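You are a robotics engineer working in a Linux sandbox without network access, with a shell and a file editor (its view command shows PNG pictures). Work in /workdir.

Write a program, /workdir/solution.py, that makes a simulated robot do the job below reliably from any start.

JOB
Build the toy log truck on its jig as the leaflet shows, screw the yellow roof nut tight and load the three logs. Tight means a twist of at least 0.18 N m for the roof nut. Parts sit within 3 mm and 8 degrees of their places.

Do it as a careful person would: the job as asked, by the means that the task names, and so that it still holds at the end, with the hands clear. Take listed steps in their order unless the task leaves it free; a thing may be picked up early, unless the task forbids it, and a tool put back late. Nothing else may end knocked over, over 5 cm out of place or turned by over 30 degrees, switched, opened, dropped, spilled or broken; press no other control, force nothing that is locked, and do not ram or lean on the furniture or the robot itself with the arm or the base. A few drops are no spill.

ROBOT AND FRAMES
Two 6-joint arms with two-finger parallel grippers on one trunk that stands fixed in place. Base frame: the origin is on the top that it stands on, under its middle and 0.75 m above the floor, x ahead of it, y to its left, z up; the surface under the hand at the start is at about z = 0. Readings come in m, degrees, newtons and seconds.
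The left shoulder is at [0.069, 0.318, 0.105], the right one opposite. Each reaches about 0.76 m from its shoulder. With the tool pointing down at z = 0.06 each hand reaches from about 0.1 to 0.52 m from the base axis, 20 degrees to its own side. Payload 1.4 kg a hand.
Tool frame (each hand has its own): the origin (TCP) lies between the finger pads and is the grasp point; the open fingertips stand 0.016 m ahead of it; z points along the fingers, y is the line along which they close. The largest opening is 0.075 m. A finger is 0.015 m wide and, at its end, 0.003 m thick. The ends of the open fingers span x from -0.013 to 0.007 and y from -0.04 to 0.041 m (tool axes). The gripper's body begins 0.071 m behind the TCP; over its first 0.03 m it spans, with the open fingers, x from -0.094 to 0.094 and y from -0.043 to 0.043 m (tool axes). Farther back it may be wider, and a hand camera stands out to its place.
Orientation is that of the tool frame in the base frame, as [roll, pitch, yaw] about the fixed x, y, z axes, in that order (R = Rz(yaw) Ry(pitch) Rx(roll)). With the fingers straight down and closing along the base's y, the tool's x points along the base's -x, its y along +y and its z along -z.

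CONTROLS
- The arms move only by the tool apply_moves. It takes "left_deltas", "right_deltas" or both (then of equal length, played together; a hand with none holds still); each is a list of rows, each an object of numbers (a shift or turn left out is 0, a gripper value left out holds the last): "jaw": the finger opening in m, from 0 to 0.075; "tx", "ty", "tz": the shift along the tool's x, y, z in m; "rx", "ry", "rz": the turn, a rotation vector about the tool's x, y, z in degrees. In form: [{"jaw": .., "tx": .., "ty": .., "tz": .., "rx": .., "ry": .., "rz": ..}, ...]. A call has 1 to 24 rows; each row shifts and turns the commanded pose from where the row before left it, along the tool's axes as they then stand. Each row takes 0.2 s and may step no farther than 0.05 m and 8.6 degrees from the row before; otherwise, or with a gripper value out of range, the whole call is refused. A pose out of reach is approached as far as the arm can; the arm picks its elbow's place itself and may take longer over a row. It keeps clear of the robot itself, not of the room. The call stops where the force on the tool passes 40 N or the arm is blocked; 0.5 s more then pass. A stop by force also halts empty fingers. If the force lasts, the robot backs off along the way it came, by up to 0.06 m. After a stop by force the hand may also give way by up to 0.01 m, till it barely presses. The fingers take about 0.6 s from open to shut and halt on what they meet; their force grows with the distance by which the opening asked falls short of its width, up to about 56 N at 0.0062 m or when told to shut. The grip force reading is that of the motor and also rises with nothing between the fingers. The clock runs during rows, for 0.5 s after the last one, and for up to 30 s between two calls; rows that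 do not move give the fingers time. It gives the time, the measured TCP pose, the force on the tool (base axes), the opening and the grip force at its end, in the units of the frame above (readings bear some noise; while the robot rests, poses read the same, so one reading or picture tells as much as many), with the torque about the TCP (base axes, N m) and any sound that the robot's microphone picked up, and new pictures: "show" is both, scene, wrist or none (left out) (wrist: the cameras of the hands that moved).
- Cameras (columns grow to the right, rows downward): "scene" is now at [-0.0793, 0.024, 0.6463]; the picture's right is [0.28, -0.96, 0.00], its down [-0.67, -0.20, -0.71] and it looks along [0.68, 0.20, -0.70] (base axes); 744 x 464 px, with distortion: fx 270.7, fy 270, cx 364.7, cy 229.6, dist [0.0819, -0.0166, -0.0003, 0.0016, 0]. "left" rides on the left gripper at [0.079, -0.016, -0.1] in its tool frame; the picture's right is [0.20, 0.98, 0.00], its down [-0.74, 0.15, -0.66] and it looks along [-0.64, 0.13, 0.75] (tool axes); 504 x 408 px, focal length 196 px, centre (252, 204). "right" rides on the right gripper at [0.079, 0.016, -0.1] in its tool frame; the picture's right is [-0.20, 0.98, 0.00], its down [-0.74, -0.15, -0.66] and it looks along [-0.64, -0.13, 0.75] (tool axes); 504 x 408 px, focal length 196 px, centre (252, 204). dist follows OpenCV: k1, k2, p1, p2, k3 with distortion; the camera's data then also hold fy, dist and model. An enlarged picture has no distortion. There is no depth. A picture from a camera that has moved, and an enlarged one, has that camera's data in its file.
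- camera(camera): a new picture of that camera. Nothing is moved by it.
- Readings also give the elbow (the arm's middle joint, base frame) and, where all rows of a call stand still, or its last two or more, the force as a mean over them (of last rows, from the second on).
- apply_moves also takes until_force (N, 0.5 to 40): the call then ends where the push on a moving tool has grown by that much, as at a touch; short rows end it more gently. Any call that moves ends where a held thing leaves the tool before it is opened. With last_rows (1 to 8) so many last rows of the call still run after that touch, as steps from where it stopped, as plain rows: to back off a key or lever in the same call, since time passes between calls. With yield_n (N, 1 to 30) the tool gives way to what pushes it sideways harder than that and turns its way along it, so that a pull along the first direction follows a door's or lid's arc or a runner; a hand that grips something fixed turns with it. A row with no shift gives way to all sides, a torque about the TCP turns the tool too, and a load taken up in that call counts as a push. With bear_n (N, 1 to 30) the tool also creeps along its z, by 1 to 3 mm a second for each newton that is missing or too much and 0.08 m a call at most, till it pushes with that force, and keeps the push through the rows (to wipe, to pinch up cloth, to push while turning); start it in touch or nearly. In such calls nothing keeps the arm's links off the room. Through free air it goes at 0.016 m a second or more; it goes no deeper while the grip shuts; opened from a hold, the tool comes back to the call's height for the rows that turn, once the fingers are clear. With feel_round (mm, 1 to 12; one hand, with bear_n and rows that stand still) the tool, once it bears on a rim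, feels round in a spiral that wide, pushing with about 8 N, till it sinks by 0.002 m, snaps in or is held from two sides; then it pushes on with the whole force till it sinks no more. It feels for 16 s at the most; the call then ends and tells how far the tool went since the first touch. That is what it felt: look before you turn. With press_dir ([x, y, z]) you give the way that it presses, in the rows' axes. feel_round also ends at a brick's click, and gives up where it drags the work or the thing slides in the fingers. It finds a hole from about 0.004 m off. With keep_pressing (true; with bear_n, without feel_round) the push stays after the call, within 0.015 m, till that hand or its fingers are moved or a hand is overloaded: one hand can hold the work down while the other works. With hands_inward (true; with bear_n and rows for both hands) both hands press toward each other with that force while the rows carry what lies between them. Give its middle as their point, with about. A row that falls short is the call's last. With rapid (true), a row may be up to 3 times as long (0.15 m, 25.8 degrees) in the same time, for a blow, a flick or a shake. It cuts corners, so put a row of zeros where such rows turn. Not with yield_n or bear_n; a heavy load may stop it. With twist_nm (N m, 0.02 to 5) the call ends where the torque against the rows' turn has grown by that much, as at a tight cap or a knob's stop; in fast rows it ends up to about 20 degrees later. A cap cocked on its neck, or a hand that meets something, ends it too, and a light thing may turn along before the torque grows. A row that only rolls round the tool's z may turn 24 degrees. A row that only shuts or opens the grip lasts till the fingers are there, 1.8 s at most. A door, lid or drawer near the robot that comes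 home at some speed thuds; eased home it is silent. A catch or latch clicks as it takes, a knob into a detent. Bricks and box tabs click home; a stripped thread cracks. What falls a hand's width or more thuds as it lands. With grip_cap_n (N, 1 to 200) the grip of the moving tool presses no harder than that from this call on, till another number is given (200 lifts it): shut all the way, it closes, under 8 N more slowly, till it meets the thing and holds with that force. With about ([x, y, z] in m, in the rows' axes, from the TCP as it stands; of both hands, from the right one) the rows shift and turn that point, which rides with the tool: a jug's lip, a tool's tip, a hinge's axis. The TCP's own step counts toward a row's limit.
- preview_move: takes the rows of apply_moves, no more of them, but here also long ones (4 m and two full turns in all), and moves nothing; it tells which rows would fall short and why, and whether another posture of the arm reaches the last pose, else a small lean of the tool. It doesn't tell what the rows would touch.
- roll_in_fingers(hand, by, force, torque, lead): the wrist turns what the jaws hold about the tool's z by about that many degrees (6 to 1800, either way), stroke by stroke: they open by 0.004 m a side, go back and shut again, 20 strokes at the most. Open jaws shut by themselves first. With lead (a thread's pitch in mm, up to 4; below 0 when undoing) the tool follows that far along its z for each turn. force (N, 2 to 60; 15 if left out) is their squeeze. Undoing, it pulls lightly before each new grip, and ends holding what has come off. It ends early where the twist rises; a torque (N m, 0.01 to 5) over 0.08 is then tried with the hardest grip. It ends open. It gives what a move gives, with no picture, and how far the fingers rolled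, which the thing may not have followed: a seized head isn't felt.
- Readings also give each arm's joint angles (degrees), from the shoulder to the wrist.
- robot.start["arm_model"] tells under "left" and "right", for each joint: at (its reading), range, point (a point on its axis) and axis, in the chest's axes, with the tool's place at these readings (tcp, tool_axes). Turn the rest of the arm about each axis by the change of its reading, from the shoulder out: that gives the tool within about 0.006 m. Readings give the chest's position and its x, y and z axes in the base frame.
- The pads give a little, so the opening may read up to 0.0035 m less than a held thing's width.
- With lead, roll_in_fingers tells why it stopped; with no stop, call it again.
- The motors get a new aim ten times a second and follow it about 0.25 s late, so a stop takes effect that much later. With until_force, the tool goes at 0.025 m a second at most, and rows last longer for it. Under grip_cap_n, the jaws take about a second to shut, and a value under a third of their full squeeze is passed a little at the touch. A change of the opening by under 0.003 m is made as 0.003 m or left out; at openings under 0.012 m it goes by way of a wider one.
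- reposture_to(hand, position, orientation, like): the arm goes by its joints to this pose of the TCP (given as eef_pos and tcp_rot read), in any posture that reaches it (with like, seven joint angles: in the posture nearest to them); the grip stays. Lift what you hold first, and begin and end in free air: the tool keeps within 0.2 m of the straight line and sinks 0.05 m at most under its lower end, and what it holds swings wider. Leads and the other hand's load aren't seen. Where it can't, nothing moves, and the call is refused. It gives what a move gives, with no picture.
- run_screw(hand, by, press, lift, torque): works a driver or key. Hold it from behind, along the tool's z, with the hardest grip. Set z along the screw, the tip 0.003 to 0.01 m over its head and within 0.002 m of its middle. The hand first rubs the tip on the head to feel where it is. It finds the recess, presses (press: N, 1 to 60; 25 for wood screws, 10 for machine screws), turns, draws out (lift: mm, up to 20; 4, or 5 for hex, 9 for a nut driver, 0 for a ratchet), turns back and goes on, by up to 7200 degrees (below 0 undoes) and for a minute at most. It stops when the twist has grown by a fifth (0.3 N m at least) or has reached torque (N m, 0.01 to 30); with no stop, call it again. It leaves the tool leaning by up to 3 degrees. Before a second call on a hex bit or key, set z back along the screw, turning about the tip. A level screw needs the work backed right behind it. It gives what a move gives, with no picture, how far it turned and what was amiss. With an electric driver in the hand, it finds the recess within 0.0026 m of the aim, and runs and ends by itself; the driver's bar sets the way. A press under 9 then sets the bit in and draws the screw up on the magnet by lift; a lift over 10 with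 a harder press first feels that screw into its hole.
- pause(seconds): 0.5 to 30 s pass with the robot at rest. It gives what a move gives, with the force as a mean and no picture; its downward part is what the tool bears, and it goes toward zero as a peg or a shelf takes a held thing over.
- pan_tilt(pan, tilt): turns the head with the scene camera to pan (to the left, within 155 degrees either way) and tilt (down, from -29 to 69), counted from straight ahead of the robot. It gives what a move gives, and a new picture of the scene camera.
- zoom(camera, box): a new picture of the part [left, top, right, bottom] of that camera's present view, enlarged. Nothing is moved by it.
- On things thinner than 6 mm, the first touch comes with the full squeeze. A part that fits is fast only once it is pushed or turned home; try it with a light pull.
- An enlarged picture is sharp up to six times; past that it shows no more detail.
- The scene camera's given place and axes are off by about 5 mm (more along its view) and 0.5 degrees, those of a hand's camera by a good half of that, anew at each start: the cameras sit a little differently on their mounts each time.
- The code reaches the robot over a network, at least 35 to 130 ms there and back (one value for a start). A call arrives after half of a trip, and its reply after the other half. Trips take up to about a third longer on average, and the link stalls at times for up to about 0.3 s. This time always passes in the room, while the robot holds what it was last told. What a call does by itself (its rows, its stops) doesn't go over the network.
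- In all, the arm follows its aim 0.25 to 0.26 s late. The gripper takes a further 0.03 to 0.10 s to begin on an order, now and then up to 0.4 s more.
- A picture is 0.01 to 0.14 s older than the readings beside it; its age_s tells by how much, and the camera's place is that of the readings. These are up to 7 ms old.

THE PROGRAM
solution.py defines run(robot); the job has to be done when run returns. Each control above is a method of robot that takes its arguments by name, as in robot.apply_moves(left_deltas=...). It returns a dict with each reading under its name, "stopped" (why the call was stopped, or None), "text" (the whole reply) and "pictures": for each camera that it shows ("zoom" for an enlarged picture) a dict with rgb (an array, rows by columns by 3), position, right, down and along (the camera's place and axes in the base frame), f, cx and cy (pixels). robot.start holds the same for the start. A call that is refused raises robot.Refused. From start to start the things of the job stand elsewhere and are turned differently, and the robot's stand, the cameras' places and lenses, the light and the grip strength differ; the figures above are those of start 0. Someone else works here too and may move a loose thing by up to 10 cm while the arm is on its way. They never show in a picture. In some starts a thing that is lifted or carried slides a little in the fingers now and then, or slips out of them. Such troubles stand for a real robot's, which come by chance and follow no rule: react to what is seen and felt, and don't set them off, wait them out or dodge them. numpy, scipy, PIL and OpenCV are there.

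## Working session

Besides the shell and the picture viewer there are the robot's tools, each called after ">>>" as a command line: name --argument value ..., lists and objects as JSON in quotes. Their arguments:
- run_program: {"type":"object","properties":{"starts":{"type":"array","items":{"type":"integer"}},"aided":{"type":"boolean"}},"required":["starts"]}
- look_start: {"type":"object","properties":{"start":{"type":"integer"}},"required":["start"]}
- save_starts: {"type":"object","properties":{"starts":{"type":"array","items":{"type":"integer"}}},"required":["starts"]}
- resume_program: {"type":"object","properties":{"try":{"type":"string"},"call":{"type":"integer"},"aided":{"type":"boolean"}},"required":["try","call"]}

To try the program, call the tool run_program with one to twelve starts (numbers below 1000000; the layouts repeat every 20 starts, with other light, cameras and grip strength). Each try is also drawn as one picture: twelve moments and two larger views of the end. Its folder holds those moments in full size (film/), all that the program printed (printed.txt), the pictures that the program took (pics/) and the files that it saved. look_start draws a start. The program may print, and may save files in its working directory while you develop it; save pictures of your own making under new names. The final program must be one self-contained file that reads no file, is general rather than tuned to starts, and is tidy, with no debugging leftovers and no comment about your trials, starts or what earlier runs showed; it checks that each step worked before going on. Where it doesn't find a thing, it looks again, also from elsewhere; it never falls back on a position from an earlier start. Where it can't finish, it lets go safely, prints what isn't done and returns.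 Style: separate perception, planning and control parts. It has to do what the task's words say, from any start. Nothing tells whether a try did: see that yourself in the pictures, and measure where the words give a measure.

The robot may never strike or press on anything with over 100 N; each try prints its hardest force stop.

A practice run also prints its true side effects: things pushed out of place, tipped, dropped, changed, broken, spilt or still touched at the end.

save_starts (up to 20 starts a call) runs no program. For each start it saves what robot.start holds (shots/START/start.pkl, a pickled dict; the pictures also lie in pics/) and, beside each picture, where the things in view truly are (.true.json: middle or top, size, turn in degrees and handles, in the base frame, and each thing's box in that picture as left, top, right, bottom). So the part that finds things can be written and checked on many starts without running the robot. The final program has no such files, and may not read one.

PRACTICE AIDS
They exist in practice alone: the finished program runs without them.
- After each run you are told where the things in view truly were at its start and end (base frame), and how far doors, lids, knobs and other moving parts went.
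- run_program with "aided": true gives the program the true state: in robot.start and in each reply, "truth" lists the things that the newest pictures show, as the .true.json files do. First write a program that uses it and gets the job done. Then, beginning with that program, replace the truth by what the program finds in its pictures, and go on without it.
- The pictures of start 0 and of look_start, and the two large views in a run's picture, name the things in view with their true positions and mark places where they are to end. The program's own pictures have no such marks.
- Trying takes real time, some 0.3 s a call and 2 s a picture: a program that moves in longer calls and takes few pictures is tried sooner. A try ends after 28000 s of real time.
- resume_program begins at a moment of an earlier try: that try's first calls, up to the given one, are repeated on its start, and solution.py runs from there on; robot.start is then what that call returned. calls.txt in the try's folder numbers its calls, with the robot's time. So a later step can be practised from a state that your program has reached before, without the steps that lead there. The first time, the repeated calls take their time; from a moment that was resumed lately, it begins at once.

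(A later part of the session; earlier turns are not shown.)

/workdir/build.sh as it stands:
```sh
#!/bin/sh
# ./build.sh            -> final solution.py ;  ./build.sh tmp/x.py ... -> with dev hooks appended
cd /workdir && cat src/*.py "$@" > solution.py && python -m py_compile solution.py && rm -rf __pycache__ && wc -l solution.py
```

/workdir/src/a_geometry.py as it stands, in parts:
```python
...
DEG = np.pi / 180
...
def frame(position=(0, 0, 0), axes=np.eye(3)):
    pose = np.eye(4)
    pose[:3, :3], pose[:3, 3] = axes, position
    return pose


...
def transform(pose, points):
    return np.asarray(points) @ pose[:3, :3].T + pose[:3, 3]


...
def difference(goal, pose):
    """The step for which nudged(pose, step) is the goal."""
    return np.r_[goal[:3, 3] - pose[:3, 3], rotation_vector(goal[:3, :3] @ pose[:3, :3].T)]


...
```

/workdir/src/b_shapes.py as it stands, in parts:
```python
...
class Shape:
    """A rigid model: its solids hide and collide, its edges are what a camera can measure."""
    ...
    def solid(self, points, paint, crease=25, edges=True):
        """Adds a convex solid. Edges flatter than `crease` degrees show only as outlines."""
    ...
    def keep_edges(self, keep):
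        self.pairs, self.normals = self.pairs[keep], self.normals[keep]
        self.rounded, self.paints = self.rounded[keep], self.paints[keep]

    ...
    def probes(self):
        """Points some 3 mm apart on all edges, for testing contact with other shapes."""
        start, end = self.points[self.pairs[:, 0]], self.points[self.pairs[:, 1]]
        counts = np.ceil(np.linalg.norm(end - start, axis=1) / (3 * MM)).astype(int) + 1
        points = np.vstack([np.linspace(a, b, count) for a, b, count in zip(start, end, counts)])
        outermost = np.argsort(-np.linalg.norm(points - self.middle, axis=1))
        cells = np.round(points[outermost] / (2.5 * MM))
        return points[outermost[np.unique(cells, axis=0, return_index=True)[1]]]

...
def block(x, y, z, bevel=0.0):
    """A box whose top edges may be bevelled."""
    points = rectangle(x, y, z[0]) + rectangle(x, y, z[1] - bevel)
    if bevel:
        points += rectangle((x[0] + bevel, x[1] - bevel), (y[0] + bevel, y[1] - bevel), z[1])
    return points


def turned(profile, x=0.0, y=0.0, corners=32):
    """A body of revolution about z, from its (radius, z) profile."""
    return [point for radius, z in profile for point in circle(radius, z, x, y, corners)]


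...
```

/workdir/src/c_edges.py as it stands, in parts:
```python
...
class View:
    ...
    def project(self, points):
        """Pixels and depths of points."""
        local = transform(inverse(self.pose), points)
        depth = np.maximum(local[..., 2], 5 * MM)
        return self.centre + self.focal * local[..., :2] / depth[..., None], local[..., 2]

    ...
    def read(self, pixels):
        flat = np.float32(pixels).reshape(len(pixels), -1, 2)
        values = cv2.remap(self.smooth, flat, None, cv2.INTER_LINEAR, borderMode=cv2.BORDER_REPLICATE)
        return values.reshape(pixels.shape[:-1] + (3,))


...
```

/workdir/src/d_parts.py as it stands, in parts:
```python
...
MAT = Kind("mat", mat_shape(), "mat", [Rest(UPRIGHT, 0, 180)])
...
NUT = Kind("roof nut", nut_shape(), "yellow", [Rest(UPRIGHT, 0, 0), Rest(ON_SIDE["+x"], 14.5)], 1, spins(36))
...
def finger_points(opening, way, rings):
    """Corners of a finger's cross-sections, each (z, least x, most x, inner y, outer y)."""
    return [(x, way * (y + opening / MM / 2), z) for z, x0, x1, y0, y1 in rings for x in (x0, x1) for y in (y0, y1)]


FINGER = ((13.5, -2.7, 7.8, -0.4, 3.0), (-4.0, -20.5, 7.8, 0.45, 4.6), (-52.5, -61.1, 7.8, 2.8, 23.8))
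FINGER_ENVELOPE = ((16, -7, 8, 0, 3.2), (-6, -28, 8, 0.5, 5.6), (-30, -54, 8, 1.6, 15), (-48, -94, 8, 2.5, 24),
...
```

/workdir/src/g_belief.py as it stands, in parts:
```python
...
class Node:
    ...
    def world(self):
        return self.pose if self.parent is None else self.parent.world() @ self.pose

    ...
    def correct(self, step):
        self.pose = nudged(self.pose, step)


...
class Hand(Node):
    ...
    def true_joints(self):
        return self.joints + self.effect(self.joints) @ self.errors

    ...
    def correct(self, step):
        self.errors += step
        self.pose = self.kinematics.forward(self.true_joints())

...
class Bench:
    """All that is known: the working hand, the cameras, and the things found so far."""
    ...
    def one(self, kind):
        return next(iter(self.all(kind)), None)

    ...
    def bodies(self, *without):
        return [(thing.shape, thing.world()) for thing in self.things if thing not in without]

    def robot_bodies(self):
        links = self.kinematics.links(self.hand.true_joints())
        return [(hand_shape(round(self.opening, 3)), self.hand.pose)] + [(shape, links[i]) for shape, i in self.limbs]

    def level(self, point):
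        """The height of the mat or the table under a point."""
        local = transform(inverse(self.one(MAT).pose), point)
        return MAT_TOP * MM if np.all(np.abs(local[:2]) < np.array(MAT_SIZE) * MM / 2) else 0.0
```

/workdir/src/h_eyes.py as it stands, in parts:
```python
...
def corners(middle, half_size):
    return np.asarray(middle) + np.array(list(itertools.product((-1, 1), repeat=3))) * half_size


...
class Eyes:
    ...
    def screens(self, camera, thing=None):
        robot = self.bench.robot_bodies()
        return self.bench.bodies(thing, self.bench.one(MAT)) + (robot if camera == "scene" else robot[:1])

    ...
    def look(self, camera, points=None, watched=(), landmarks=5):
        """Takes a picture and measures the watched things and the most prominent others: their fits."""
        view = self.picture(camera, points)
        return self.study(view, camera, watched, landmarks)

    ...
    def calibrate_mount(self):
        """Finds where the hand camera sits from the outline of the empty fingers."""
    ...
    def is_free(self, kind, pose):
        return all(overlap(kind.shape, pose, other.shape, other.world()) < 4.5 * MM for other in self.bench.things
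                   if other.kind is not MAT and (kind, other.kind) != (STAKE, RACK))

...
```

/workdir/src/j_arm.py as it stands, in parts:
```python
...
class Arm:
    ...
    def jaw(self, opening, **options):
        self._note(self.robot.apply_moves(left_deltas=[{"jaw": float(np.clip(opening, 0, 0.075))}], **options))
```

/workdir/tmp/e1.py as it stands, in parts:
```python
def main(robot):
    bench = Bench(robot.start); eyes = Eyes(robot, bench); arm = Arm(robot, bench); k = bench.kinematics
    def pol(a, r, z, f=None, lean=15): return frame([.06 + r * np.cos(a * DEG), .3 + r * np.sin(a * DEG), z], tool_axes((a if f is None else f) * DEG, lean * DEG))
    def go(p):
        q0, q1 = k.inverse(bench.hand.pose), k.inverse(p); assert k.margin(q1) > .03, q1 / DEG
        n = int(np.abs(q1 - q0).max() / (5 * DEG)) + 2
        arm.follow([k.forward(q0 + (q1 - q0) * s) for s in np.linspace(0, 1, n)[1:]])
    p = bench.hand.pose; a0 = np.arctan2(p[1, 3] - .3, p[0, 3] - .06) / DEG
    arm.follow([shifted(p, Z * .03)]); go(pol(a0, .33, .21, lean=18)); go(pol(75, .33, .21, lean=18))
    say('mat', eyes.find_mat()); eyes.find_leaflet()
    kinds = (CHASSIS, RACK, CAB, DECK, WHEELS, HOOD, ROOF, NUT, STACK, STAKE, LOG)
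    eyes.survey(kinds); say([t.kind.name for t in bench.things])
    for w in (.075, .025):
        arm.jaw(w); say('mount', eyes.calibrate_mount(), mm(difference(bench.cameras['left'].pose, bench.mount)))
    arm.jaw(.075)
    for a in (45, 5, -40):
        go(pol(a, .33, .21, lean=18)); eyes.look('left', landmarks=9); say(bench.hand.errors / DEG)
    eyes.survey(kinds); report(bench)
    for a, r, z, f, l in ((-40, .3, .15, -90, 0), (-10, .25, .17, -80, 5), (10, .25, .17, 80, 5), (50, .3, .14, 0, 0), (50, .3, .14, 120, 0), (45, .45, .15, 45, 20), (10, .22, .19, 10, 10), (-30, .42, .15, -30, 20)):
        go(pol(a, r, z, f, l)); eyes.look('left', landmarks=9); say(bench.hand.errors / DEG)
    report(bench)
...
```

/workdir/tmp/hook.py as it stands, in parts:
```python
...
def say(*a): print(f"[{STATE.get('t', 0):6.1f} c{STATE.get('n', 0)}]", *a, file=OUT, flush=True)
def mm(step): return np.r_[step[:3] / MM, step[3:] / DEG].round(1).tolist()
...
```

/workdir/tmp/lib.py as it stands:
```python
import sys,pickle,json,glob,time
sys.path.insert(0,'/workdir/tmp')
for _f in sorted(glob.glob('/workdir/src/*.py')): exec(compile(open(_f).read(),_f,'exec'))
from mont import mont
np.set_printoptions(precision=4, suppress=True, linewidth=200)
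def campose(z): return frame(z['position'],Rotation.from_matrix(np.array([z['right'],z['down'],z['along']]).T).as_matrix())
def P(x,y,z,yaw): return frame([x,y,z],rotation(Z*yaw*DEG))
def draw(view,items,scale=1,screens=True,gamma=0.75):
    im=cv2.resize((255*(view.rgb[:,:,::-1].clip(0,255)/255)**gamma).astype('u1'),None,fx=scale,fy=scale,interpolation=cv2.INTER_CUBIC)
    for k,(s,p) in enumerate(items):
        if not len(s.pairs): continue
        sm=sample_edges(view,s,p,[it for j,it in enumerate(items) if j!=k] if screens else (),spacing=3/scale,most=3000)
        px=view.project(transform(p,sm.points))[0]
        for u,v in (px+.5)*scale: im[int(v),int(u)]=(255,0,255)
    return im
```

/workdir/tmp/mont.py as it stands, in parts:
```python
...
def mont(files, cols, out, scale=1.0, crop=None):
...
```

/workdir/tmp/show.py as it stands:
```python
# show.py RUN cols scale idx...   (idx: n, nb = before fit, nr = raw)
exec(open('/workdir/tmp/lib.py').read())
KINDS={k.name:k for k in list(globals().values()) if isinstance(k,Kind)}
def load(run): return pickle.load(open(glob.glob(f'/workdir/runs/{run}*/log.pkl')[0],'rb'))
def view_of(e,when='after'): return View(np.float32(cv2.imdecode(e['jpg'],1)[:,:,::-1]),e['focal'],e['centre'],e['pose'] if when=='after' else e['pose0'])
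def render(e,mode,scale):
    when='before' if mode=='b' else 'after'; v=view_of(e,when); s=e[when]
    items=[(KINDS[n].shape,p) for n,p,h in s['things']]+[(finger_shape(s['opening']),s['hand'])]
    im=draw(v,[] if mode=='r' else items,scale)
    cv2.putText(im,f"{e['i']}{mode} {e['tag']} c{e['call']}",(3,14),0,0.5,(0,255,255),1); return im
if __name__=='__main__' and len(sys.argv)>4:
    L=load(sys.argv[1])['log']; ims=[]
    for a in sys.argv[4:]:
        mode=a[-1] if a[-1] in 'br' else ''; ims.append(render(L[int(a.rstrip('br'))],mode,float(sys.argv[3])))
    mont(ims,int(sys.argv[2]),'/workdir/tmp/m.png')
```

View /workdir/tmp/m.png

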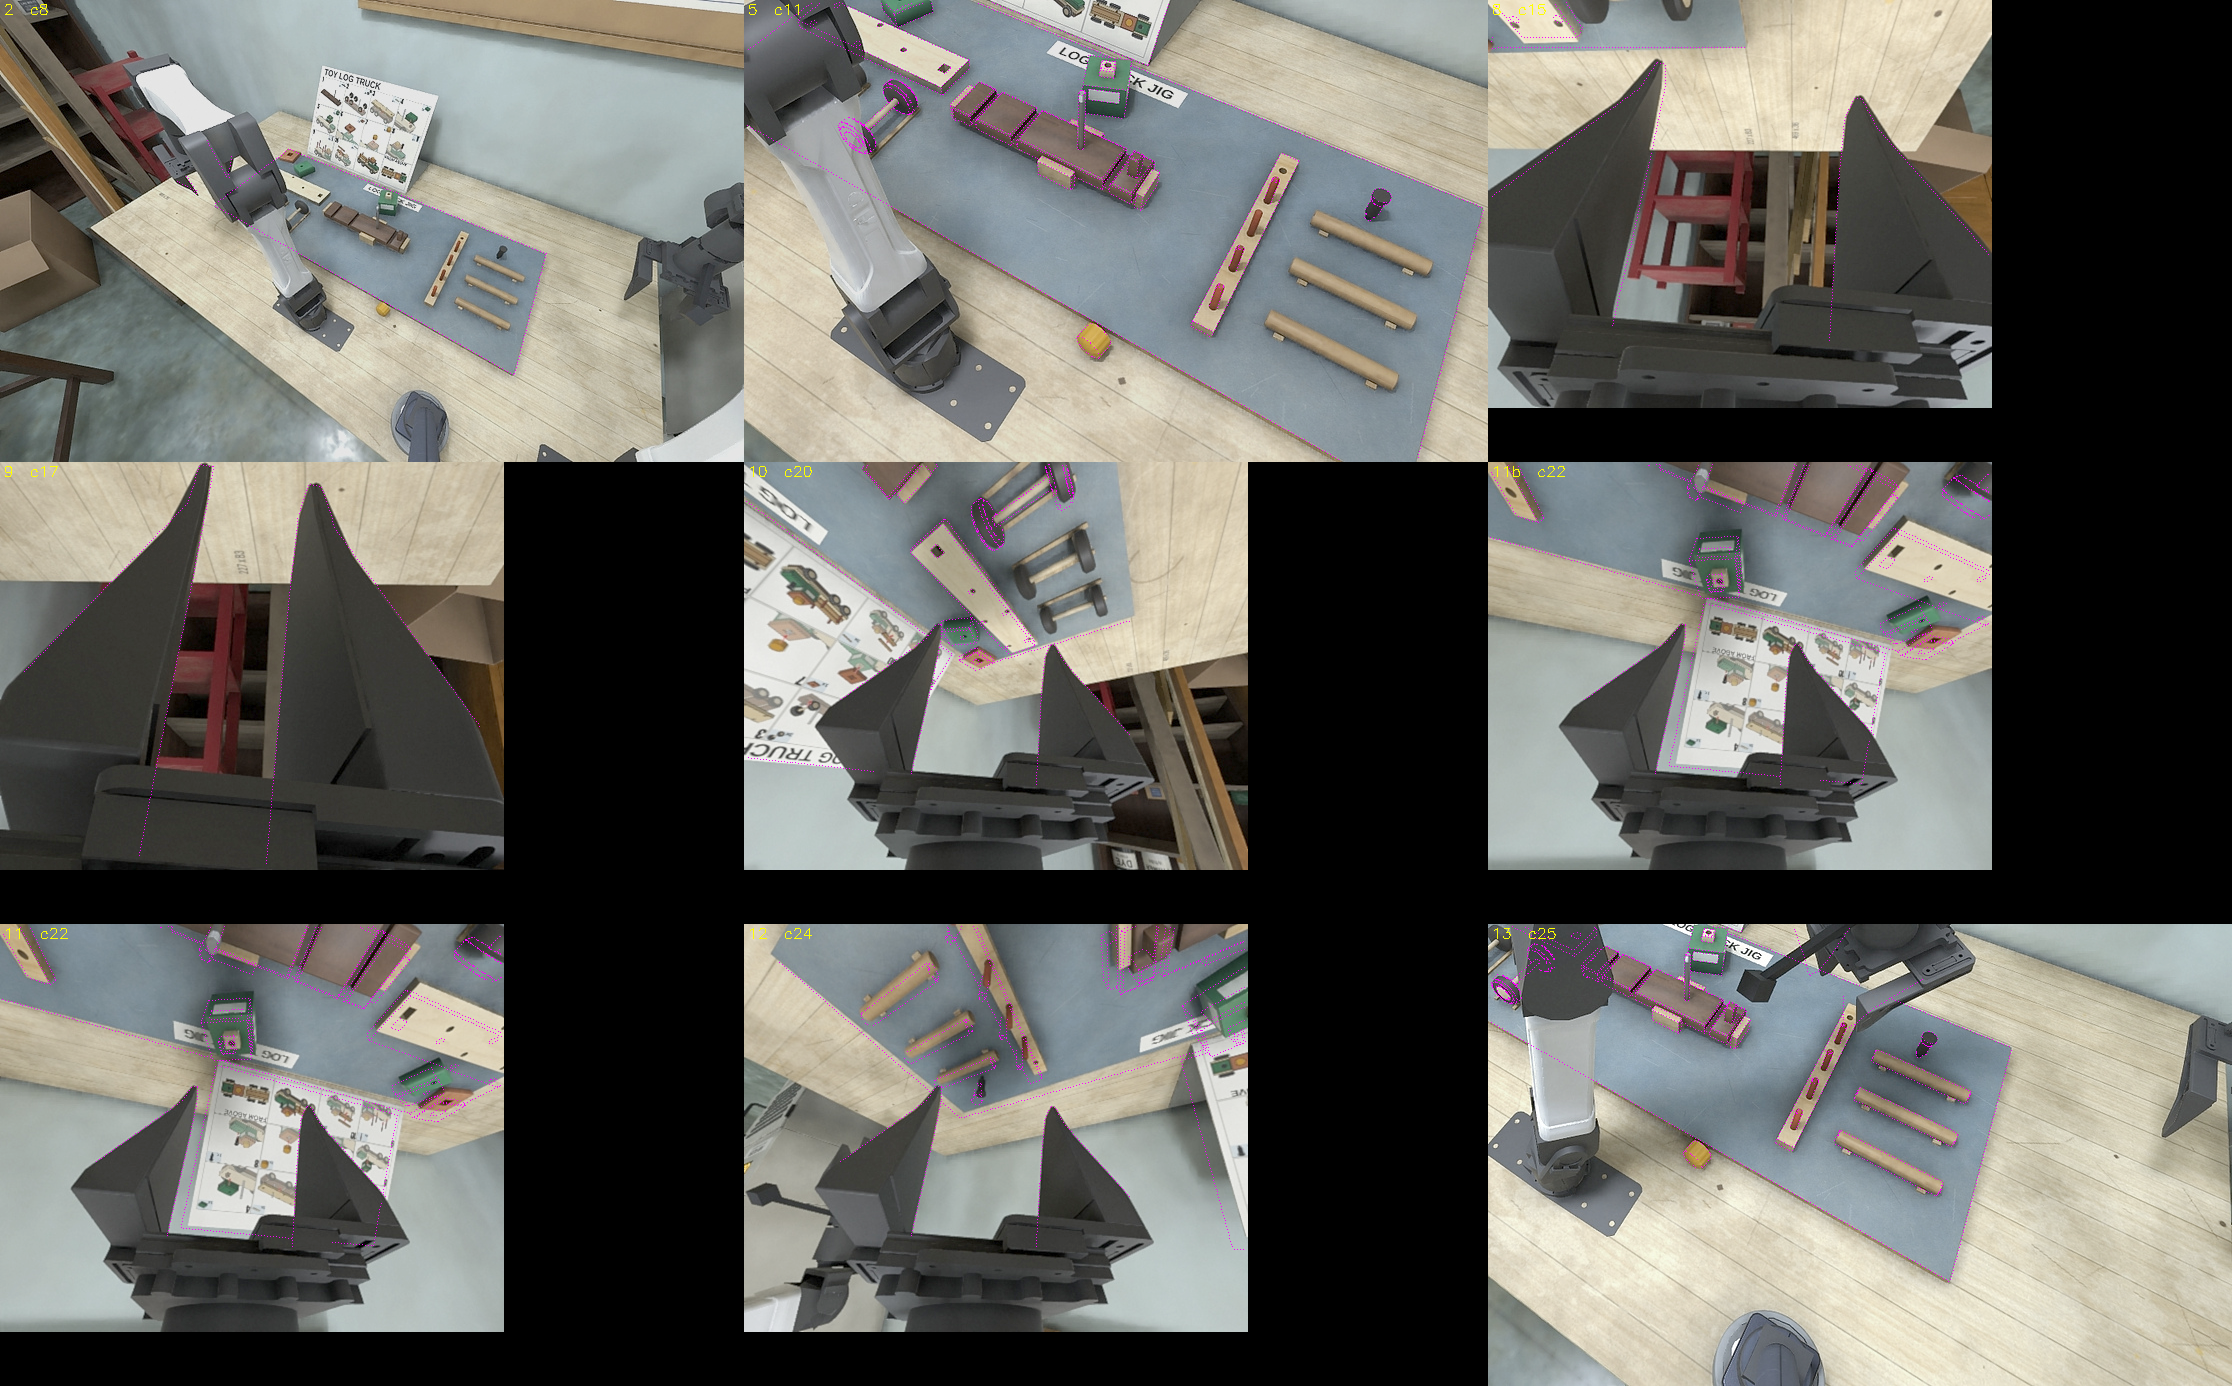

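```bash
cd /workdir && python - <<'E'
p='/workdir/src/d_parts.py'; s=open(p).read()
i=s.index('FINGER = (')
s=s[:i]+'''FINGER = ((13.5, -2.7, 7.8, -0.4, 3.0), (-4.0, -20.5, 7.8, 0.45, 4.6), (-40.0, -50.6, 7.8, 2.2, 18.9))
FINGER_ENVELOPE = ((16, -7, 8, 0, 3.2), (-6, -28, 8, 0.5, 5.6), (-30, -50, 8, 1.6, 16), (-50, -68, 8, 2.5, 25),
                   (-78, -94, 10, 2.5, 25))


def finger_shape(opening):
    """The fingers' outline as the hand camera sees it, in the tool frame."""
    shape = Shape()
    for way, first in itertools.product((-1, 1), range(len(FINGER) - 1)):
        shape.solid(finger_points(opening, way, FINGER[first:first + 2]), "black", crease=180)
    heights = shape.points[shape.pairs, 2]
    shape.keep_edges((np.ptp(heights, axis=1) > 0) | (heights[:, 0] > 0))
    return shape


@lru_cache(maxsize=None)
def hand_shape(opening, with_camera=True):
    """The room that the whole hand takes, in the tool frame."""
    shape = Shape()
    for way, first in itertools.product((-1, 1), range(len(FINGER_ENVELOPE) - 1)):
        shape.solid(finger_points(opening, way, FINGER_ENVELOPE[first:first + 2]), "black")
    shape.solid(block((-94, 10), (-46, 46), (-92, -65)), "black")
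    shape.solid(turned([(32, -92), (32, -200)], -44.5, corners=8), "black")
    if with_camera:
        shape.solid(block((-20, 70), (-21, 0), (-122, -96)), "black")
        shape.solid(block((64, 98), (-30, -2), (-120, -84)), "black")
    return shape
'''
open(p,'w').write(s)
p='/workdir/src/g_belief.py'; s=open(p).read()
i=s.index('    def robot_bodies'); j=s.index('    def level(')
s=s[:i]+'''    def robot_screens(self, camera):
        """The robot's own parts that can come into a camera's view."""
        screens = [(hand_shape(round(self.opening, 3), camera == "scene"), self.hand.pose)]
        if camera == "scene":
            links = self.kinematics.links(self.hand.true_joints())
            screens += [(shape, links[index]) for shape, index in self.limbs]
        return screens

'''+s[j:]
open(p,'w').write(s)
p='/workdir/src/h_eyes.py'; s=open(p).read()
s=s.replace('''        robot = self.bench.robot_bodies()
        return self.bench.bodies(thing, self.bench.one(MAT)) + (robot if camera == "scene" else robot[:1])''','''        return self.bench.bodies(thing, self.bench.one(MAT)) + self.bench.robot_screens(camera)''')
open(p,'w').write(s)
p='/workdir/src/b_shapes.py'; s=open(p).read()
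s=s.replace('''        return points[outermost[np.unique(cells, axis=0, return_index=True)[1]]]''','''        kept = outermost[np.unique(cells, axis=0, return_index=True)[1]]
        return np.vstack([points[kept], *(solid.middle for solid in self.solids)])''')
s=s.replace("Points some 3 mm apart on all edges, for","Points some 3 mm apart on all edges and one inside each solid, for")
open(p,'w').write(s)
E
sed -i 's/overlap(kind.shape, pose, other.shape, other.world()) < 4.5/overlap(kind.shape, pose, other.shape, other.world()) < 3/' src/h_eyes.py
python - <<'E'
p='/workdir/tmp/e1.py'; s=open(p).read()
s=s.replace('''    for w in (.075, .025):
        arm.jaw(w); say('mount', eyes.calibrate_mount(), mm(difference(bench.cameras['left'].pose, bench.mount)))
    arm.jaw(.075)
''','')
s=s.replace('''        go(pol(a, .33, .21, lean=18)); eyes.look('left', landmarks=9); say(bench.hand.errors / DEG)
''','''        go(pol(a, .27, .19, lean=10)); eyes.look('left', landmarks=9); say(bench.hand.errors / DEG)
        for w in (.025, .075):
            arm.jaw(w); say('mount', eyes.calibrate_mount(), mm(difference(bench.cameras['left'].pose, bench.mount)))
''')
s=s.replace("(-40, .3, .15, -90, 0)","(-40, .3, .14, -90, 0), (-52, .21, .07, -140, 0), (-54, .17, .12, 20, 0)").replace("(-10, .25, .17, -80, 5)","(-25, .25, .16, -80, 5)").replace("(10, .25, .17, 80, 5)","(10, .2, .17, 80, 5)").replace("(50, .3, .14, 0, 0), ","(50, .3, .13, 0, 0), ").replace("(50, .3, .14, 120, 0)","(50, .3, .13, 120, 0)")
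s=s.replace("go(pol(a, r, z, f, l)); eyes.look('left', landmarks=9);","go(pol(a, r, z, f, l)); eyes.look('left', landmarks=9); r < .22 and z < .13 and eyes.look('left', corners(transform(bench.one(NUT).world(), (0, 0, .01)), .02), [bench.one(NUT)]);")
open(p,'w').write(s)
E
./build.sh tmp/hook.py tmp/e1.py
```

```text
1424 solution.py
```

>>> run_program --starts '[7]'

```text
start 7: the program ran to its end; ended at 92 s after 58 calls; force stops 0; side effects: none; picture: runs/009_start7/film.png
truly, at the start (base frame, m): wheel set middle [0.262, 0.529, 0.035], turned -90.0 degrees; wheel set middle [0.262, 0.614, 0.035], turned -90.0 degrees; wheel set middle [0.262, 0.699, 0.035], turned -90.0 degrees; truck deck middle [0.377, 0.631, 0.019], turned -90.0 degrees; truck cab middle [0.449, 0.315, 0.043], turned -159.0 degrees; truck hood middle [0.456, 0.652, 0.025], turned -22.0 degrees; cab roof middle [0.492, 0.75, 0.019], turned 10.0 degrees; exhaust stack middle [0.444, -0.023, 0.033], turned -21.0 degrees; load stake middle [0.247, 0.08, 0.039], turned -90.0 degrees; load stake middle [0.297, 0.08, 0.039], turned -90.0 degrees; load stake middle [0.347, 0.08, 0.039], turned -90.0 degrees; load stake middle [0.397, 0.08, 0.039], turned -90.0 degrees; toy log middle [0.267, -0.032, 0.02], turned -153.0 degrees; toy log middle [0.337, -0.032, 0.02], turned -153.0 degrees; toy log middle [0.407, -0.032, 0.02], turned -151.0 degrees; roof nut middle [0.156, 0.166, 0.014], turned -99.0 degrees
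truly, at the end (base frame, m): wheel set middle [0.262, 0.529, 0.035], turned -90.0 degrees; wheel set middle [0.262, 0.614, 0.035], turned -90.0 degrees; wheel set middle [0.262, 0.699, 0.035], turned -90.0 degrees; truck deck middle [0.377, 0.631, 0.019], turned -90.0 degrees; truck cab middle [0.449, 0.315, 0.043], turned -159.0 degrees; truck hood middle [0.456, 0.652, 0.025], turned -22.0 degrees; cab roof middle [0.492, 0.75, 0.019], turned 10.0 degrees; exhaust stack middle [0.444, -0.023, 0.033], turned -21.0 degrees; load stake middle [0.247, 0.08, 0.039], turned -90.0 degrees; load stake middle [0.297, 0.08, 0.039], turned -90.0 degrees; load stake middle [0.347, 0.08, 0.039], turned -90.0 degrees; load stake middle [0.397, 0.08, 0.039], turned -90.0 degrees; toy log middle [0.267, -0.032, 0.02], turned -153.0 degrees; toy log middle [0.337, -0.032, 0.02], turned -153.0 degrees; toy log middle [0.407, -0.032, 0.02], turned -151.0 degrees; roof nut middle [0.156, 0.166, 0.014], turned -99.0 degrees
cpu 30s wall 100s calls 58 pics 33
```

```bash
cd /workdir && cut -c1-250 runs/009_start7/log.txt | grep -v 'yaw' ; tail -21 runs/009_start7/log.txt | cut -c14-90
```

```text
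[   6.0 c8]   v2 scene f282 mat 0.72/168 d5.9,0.6
[   6.0 c8] mat True
[   6.0 c13]   v4 scene f545 mat 0.90/258 d0.8,0.1
[   6.0 c13]   v5 scene f676 mat 0.84/326 d0.3,0.0
[   6.0 c13]   v6 scene f811 mat 0.79/220 d0.4,0.0
[   6.0 c13]   v7 scene f946 mat 0.72/123 d0.0,0.0
[   6.0 c13] ['mat', 'leaflet', 'chassis', 'jig', 'stake rack', 'cab', 'deck', 'wheel set', 'hood', 'roof', 'roof nut', 'exhaust stack', 'stake', 'stake', 'stake', 'stake', 'log', 'log', 'log']
[  33.6 c15]   v8 left f196 wheel 0.70/124 d3.7,2.5; chass 0.67/296 d3.2,1.5; deck 0.80/136 d1.2,0.5; cab 0.89/56 d0.8,0.7; hood 0.65/46 d0.3,0.0; roof 0.83/45 d0.3,0.1; mat 0.41/24 d0.0,0.0
[  33.6 c15] [ 0.64 -0.4   0.58 -1.11  0.65 -0.62  0.   -0.42  0.58 -0.04 -0.   -0.    0.02 -0.01  0.01 -0.04  0.03 -0.02]
[  35.1 c17] mount True [-2.2, 0.1, 1.5, -0.1, 0.3, -0.2]
[  36.5 c19] mount True [-2.1, 0.1, 1.6, -0.1, 0.1, -0.2]
[  38.7 c21]   v11 left f196 chass 0.68/338 d5.4,0.7; wheel 0.62/138 d1.9,0.3; cab 0.72/122 d0.3,0.1; deck 0.83/160 d0.5,0.2; stake 0.76/102 d1.5,0.1; stake 0.86/24 d0.3,0.4; hood 0.69/53 d0.1,0.0; roof 0.79/57 d0.4,0.0
[  38.7 c21] [ 1.17 -0.24  0.13 -1.13  0.94 -0.56  0.   -0.23  0.16 -0.03  0.03 -0.    0.2  -0.03 -0.11 -0.14  0.18  0.06]
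[  40.1 c23] mount True [-2.2, -0.0, 1.5, -0.1, 0.2, -0.2]
[  41.2 c25] mount True [-2.2, -0.0, 1.5, -0.2, 0.2, -0.2]
[  43.6 c27]   v14 left f196 chass 0.61/339 d4.8,0.7; log 0.59/51 d0.9,0.3; log 0.67/32 d0.5,0.1; log 0.61/34 d0.1,0.1; cab 0.79/129 d1.1,0.2; stake 0.63/124 d0.2,0.1; stake 0.70/15 d0.4,0.2
[  43.6 c27] [ 1.29  0.24 -0.35 -1.19  1.21 -0.64  0.    0.2  -0.32  0.01  0.07  0.    0.18  0.08 -0.07 -0.2   0.52 -0.01]
[  45.0 c29] mount True [-2.3, -0.1, 1.5, -0.2, 0.3, -0.2]
[  46.1 c31] mount True [-2.2, -0.0, 1.5, -0.2, 0.2, -0.2]
[  46.1 c35]   v17 scene f545 log 0.75/73 d0.1,0.0; log 0.71/69 d0.1,0.3; log 0.67/65 d0.2,0.1; chass 0.65/151 d0.0,0.0
[  46.1 c35]   v18 scene f676 log 0.64/91 d0.1,0.0; log 0.74/85 d0.1,0.1; log 0.64/81 d0.2,0.0; chass 0.67/146 d0.0,0.0
[  46.1 c35]   v19 scene f811 chass 0.66/150 d0.0,0.0; cab 0.97/40 d0.0,0.0; stake 0.84/100 d0.3,0.2
[  46.1 c35]   v20 scene f952 chass 0.68/125 d0.0,0.0; roof 0.01/62 d0.0,0.0
[  52.4 c37]   v21 left f196 log 0.69/45 d1.7,0.3; log 0.76/43 d0.7,0.1; log 0.34/12 d0.3,0.1; roof  0.83/44 d2.0,0.4; chass 0.58/103 d1.3,0.1; stake 0.76/152 d0.8,0.0; stake 0.79/19 d0.2,0.6; stake 0.79/20 d0.1,0.3; stake 0.71/18 d0.2,0.3
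[  52.4 c37] [ 1.35  0.3  -0.51 -1.11  1.21 -0.67  0.    0.45 -0.36 -0.04  0.06  0.    0.14  0.03 -0.06 -0.02  0.15  0.02]
[  55.0 c39]   v22 left f196 log 0.68/45 d3.2,0.5; log 0.64/64 d1.6,0.3; stake 0.67/27 d0.4,0.4; stake 0.78/44 d0.2,0.5; roof  0.83/40 d1.6,0.1; stake 0.65/152 d0.6,0.2; mat 0.66/27 d0.2,0.1
[  55.0 c40]   v23 left f685 roof  0.76/141 d0.2,0.2
[  55.0 c40] [ 1.44  0.72 -0.39 -1.22  1.31 -0.59  0.   -0.85 -0.61  0.04 -0.12 -0.    0.09  0.12  0.18 -0.07  0.2   0.13]
[  62.1 c43]   v24 left f196 log 0.49/66 d1.7,0.3; log 0.50/60 d2.0,0.4; chass 0.70/162 d3.0,0.5; log 0.70/56 d0.8,0.1; wheel 0.45/58 d0.3,0.0; wheel 0.42/91 d0.7,0.7; roof  0.55/32 d0.4,0.0; stake 0.45/47 d0.6,0.0; exhau 0.59/39 d0.5,1.4
[  62.1 c44]   v25 left f685 roof  0.51/112 d2.0,1.3; mat 0.64/138 d0.1,0.0
[  62.1 c44] [ 1.54  0.46 -0.38 -1.26  1.62 -0.54  0.    0.16 -0.62  0.25  1.16 -0.01  0.11 -0.13  0.03 -0.17  0.71 -0.19]
[  67.8 c46]   v26 left f196 chass 0.63/347 d3.3,0.4; log 0.66/35 d0.5,0.1; log 0.68/33 d0.1,0.0; cab 0.83/130 d0.9,0.2; log 0.64/33 d0.4,0.1; roof  0.74/32 d1.8,0.2; stake 0.79/79 d0.4,0.0; stake 0.67/14 d0.0,0.2; stake 0.70/13 d0.0,0.2
[  67.8 c46] [ 1.61  0.46 -0.43 -1.22  1.6  -0.51  0.    0.2  -0.69  0.23  1.19 -0.01  0.39  0.   -0.14  0.09 -0.11  0.11]
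[  73.2 c48]   v27 left f196 chass 0.67/317 d1.9,0.4; cab 0.82/184 d0.4,0.1; wheel 0.64/82 d0.9,0.1; wheel 0.53/59 d0.6,0.3; deck 0.58/58 d0.4,0.1; mat 0.36/16 d0.1,0.0
[  73.2 c48] [ 1.53  0.42 -0.42 -1.23  1.54 -0.64  0.    0.39 -0.74  0.18  1.08 -0.02 -0.04 -0.07  0.1  -0.02 -0.18 -0.22]
[  78.6 c50]   v28 left f196 wheel 0.62/167 d5.4,0.8; wheel 0.55/168 d2.7,1.0; chass 0.63/240 d1.3,0.3; cab 0.73/112 d0.5,0.1; deck 0.84/114 d0.2,0.1; hood 0.59/31 d0.1,0.1; mat 0.41/189 d0.3,0.1
[  78.6 c50] [ 1.48  0.34 -0.38 -1.2   1.34 -0.69  0.    0.71 -0.79  0.1   1.95 -0.02  0.01  0.07  0.09  0.03 -1.04  0.03]
[  83.8 c52]   v29 left f196 wheel 0.75/170 d3.3,0.6; wheel 0.55/61 d0.8,0.1; deck 0.85/211 d0.4,0.1; hood 0.74/30 d0.2,0.2; mat 0.26/31 d0.1,0.0
[  83.8 c52] [ 1.43  0.26 -0.33 -1.18  1.32 -0.77  0.    0.93 -0.76 -0.02  1.84 -0.03 -0.03  0.03  0.21  0.2  -0.24 -0.12]
[  87.1 c54]   v30 left f196 wheel 0.65/183 d2.7,0.5; deck 0.78/181 d0.2,0.1; hood 0.60/80 d0.5,0.1; mat 0.74/57 d0.4,0.1
[  87.1 c54] [ 1.4   0.29 -0.38 -1.2   1.26 -0.75  0.    0.78 -0.47  0.31  1.86 -0.03 -0.18 -0.02  0.06  0.1  -0.53  0.29]
[  89.7 c56]   v31 left f196 chass 0.69/333 d2.2,0.4; wheel 0.63/136 d0.6,0.1; wheel 0.63/97 d0.4,0.1; cab 0.63/82 d0.0,0.0; deck 0.82/120 d0.2,0.0; stake 0.77/95 d0.2,0.0; stake 0.91/13 d0.2,0.7; hood 0.69/30 d0.0,0.0
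[  89.7 c56] [ 1.38  0.27 -0.36 -1.21  1.25 -0.75  0.    0.82 -0.54  0.19  1.85 -0.03 -0.08 -0.01 -0.1  -0.13 -0.12  0.12]
[  92.3 c58]   v32 left f196 log 0.82/74 d3.2,0.4; log 0.67/69 d0.7,0.1; stake 0.72/25 d0.1,0.1; stake 0.78/26 d0.8,0.4; exhau 0.73/37 d0.2,0.6; stake 0.73/91 d0.4,0.1; cab 0.57/34 d2.2,0.3; mat 0.83/135 d0.3,0.1
[  92.3 c58] [ 1.36  0.18 -0.06 -1.18  1.3  -0.8   0.    1.   -1.82  0.24  2.02 -0.03  0.13 -0.06 -0.29  0.05  0.53 -0.07]
[ 1.36  0.18 -0.06 -1.18  1.3  -0.8   0.    1.   -1.82  0.24  2.02 -0.03  0.1
    mat [359.1 325.8   5.5] yaw -0.9 z-axis [ 0. -0.  1.]
    leaflet [649.7 502.3 131.1] yaw -0.6 z-axis [-0. -0.  1.]
    chassis [350.  328.1  79.5] yaw -91.0 z-axis [ 0. -0.  1.]
    jig [349.7 328.1  23.5] yaw -91.0 z-axis [ 0. -0.  1.]
    stake rack [351.2  75.7  17.7] yaw -1.1 z-axis [ 0. -0.  1.]
    cab [456.3 309.4  43.8] yaw 20.2 z-axis [0. 0. 1.]
    deck [389.1 626.7  19.9] yaw -90.9 z-axis [-0. -0.  1.]
    wheel set [272.8 526.5  35.1] yaw -177.3 z-axis [-1.    0.02  0.  ]
    hood [468.8 646.1  26. ] yaw -22.8 z-axis [0. 0. 1.]
    roof [505.9 743.9  19.3] yaw 8.6 z-axis [-0.  0.  1.]
    roof nut [162.3 165.   14.5] yaw -13.6 z-axis [ 0.98 -0.19  0.01]
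    exhaust stack [445.4 -28.7  33. ] yaw -2.1 z-axis [-0.  0.  1.]
    stake [300.1  76.9  38.9] yaw 1.5 z-axis [0. 0. 1.]
    stake [299.9  77.1  38.9] yaw 0.8 z-axis [0. 0. 1.]
    stake [350.1  76.   39. ] yaw -0.3 z-axis [-0. -0.  1.]
    stake [400.3  75.2  38.9] yaw 1.1 z-axis [-0. -0.  1.]
    log [267.6 -34.3  19.9] yaw -110.2 z-axis [ 0.02  1.   -0.  ]
    log [407.8 -36.6  19.9] yaw -89.1 z-axis [ 0.03  1.   -0.  ]
    log [338.4 -35.7  20. ] yaw -94.0 z-axis [ 0.02  1.   -0.  ]
    wheel set [275.3 696.4  35. ] yaw 11.3 z-axis [ 1.   -0.01  0.  ]
```

```bash
cd /workdir && python - <<'E'
p='/workdir/tmp/show.py'; s=open(p).read()
s=s.replace("    im=draw(v,","""    if e['camera']=='scene' and mode!='r':
        b=Bench(pickle.load(open('/workdir/shots/0/start.pkl','rb'))); b.hand.joints=s['joints']; b.hand.correct(s['errors']); b.opening=s['opening']; items=items[:-1]+b.robot_screens('scene')
    im=draw(v,""")
open(p,'w').write(s)
E
python tmp/show.py 009 3 1 19 20 6 17 22 23 24 25 25r
```

```text
(no output)
```

View /workdir/tmp/m.png

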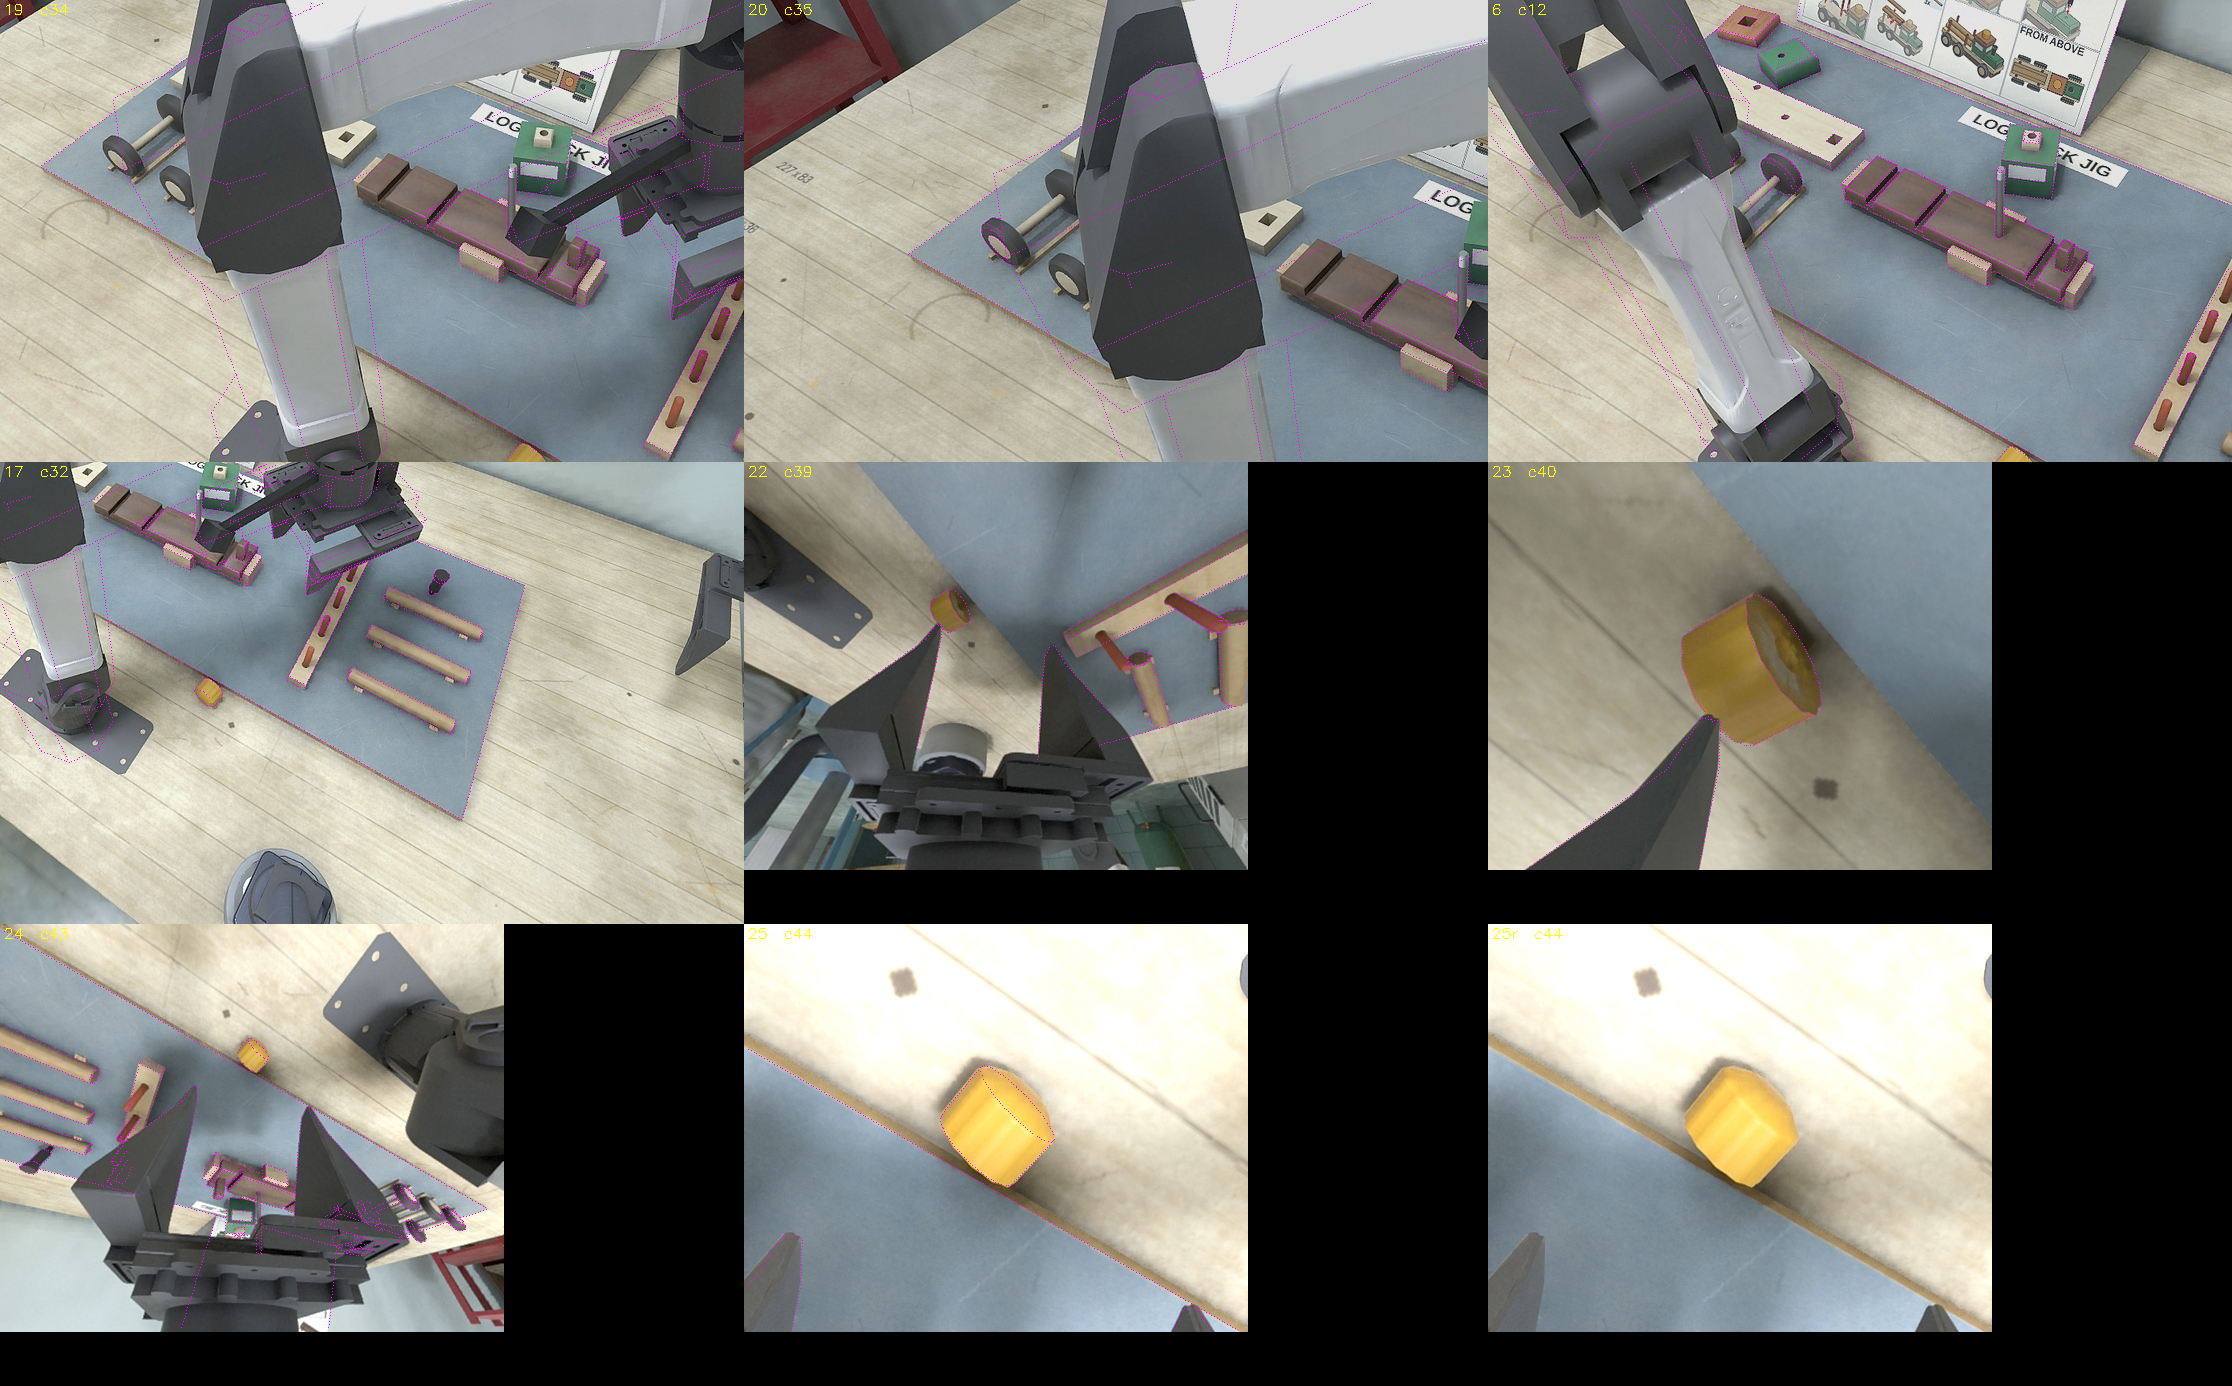

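```bash
cd /workdir && cat > tmp/t16.py <<'E'
sys_argv=None
exec(open('/workdir/tmp/show.py').read())
L=load('009')['log']; ims=[]
for i in (23,25):
    v=view_of(L[i]); p=[p for n,p,h in L[i]['after']['things'] if n=='roof nut'][0]; c=v.project(transform(p,(0,0,.01)))[0].astype(int)
    ims.append(cv2.resize(v.rgb[c[1]-95:c[1]+95,c[0]-95:c[0]+95,::-1].astype('u1'),(570,570),interpolation=cv2.INTER_CUBIC))
for r in ('004','005','006'):
    o=pickle.load(open(glob.glob(f'runs/{r}*/views.pkl')[0],'rb'))
    for k,(t,z,l) in enumerate(o):
        if 'nut' in t: print(r,k,t); ims.append(cv2.resize(z['rgb'][:,48:456,::-1],(570,570),interpolation=cv2.INTER_CUBIC))
mont(ims[:6],3,'tmp/m.png')
E
python tmp/t16.py
```

```text
(no output)
```

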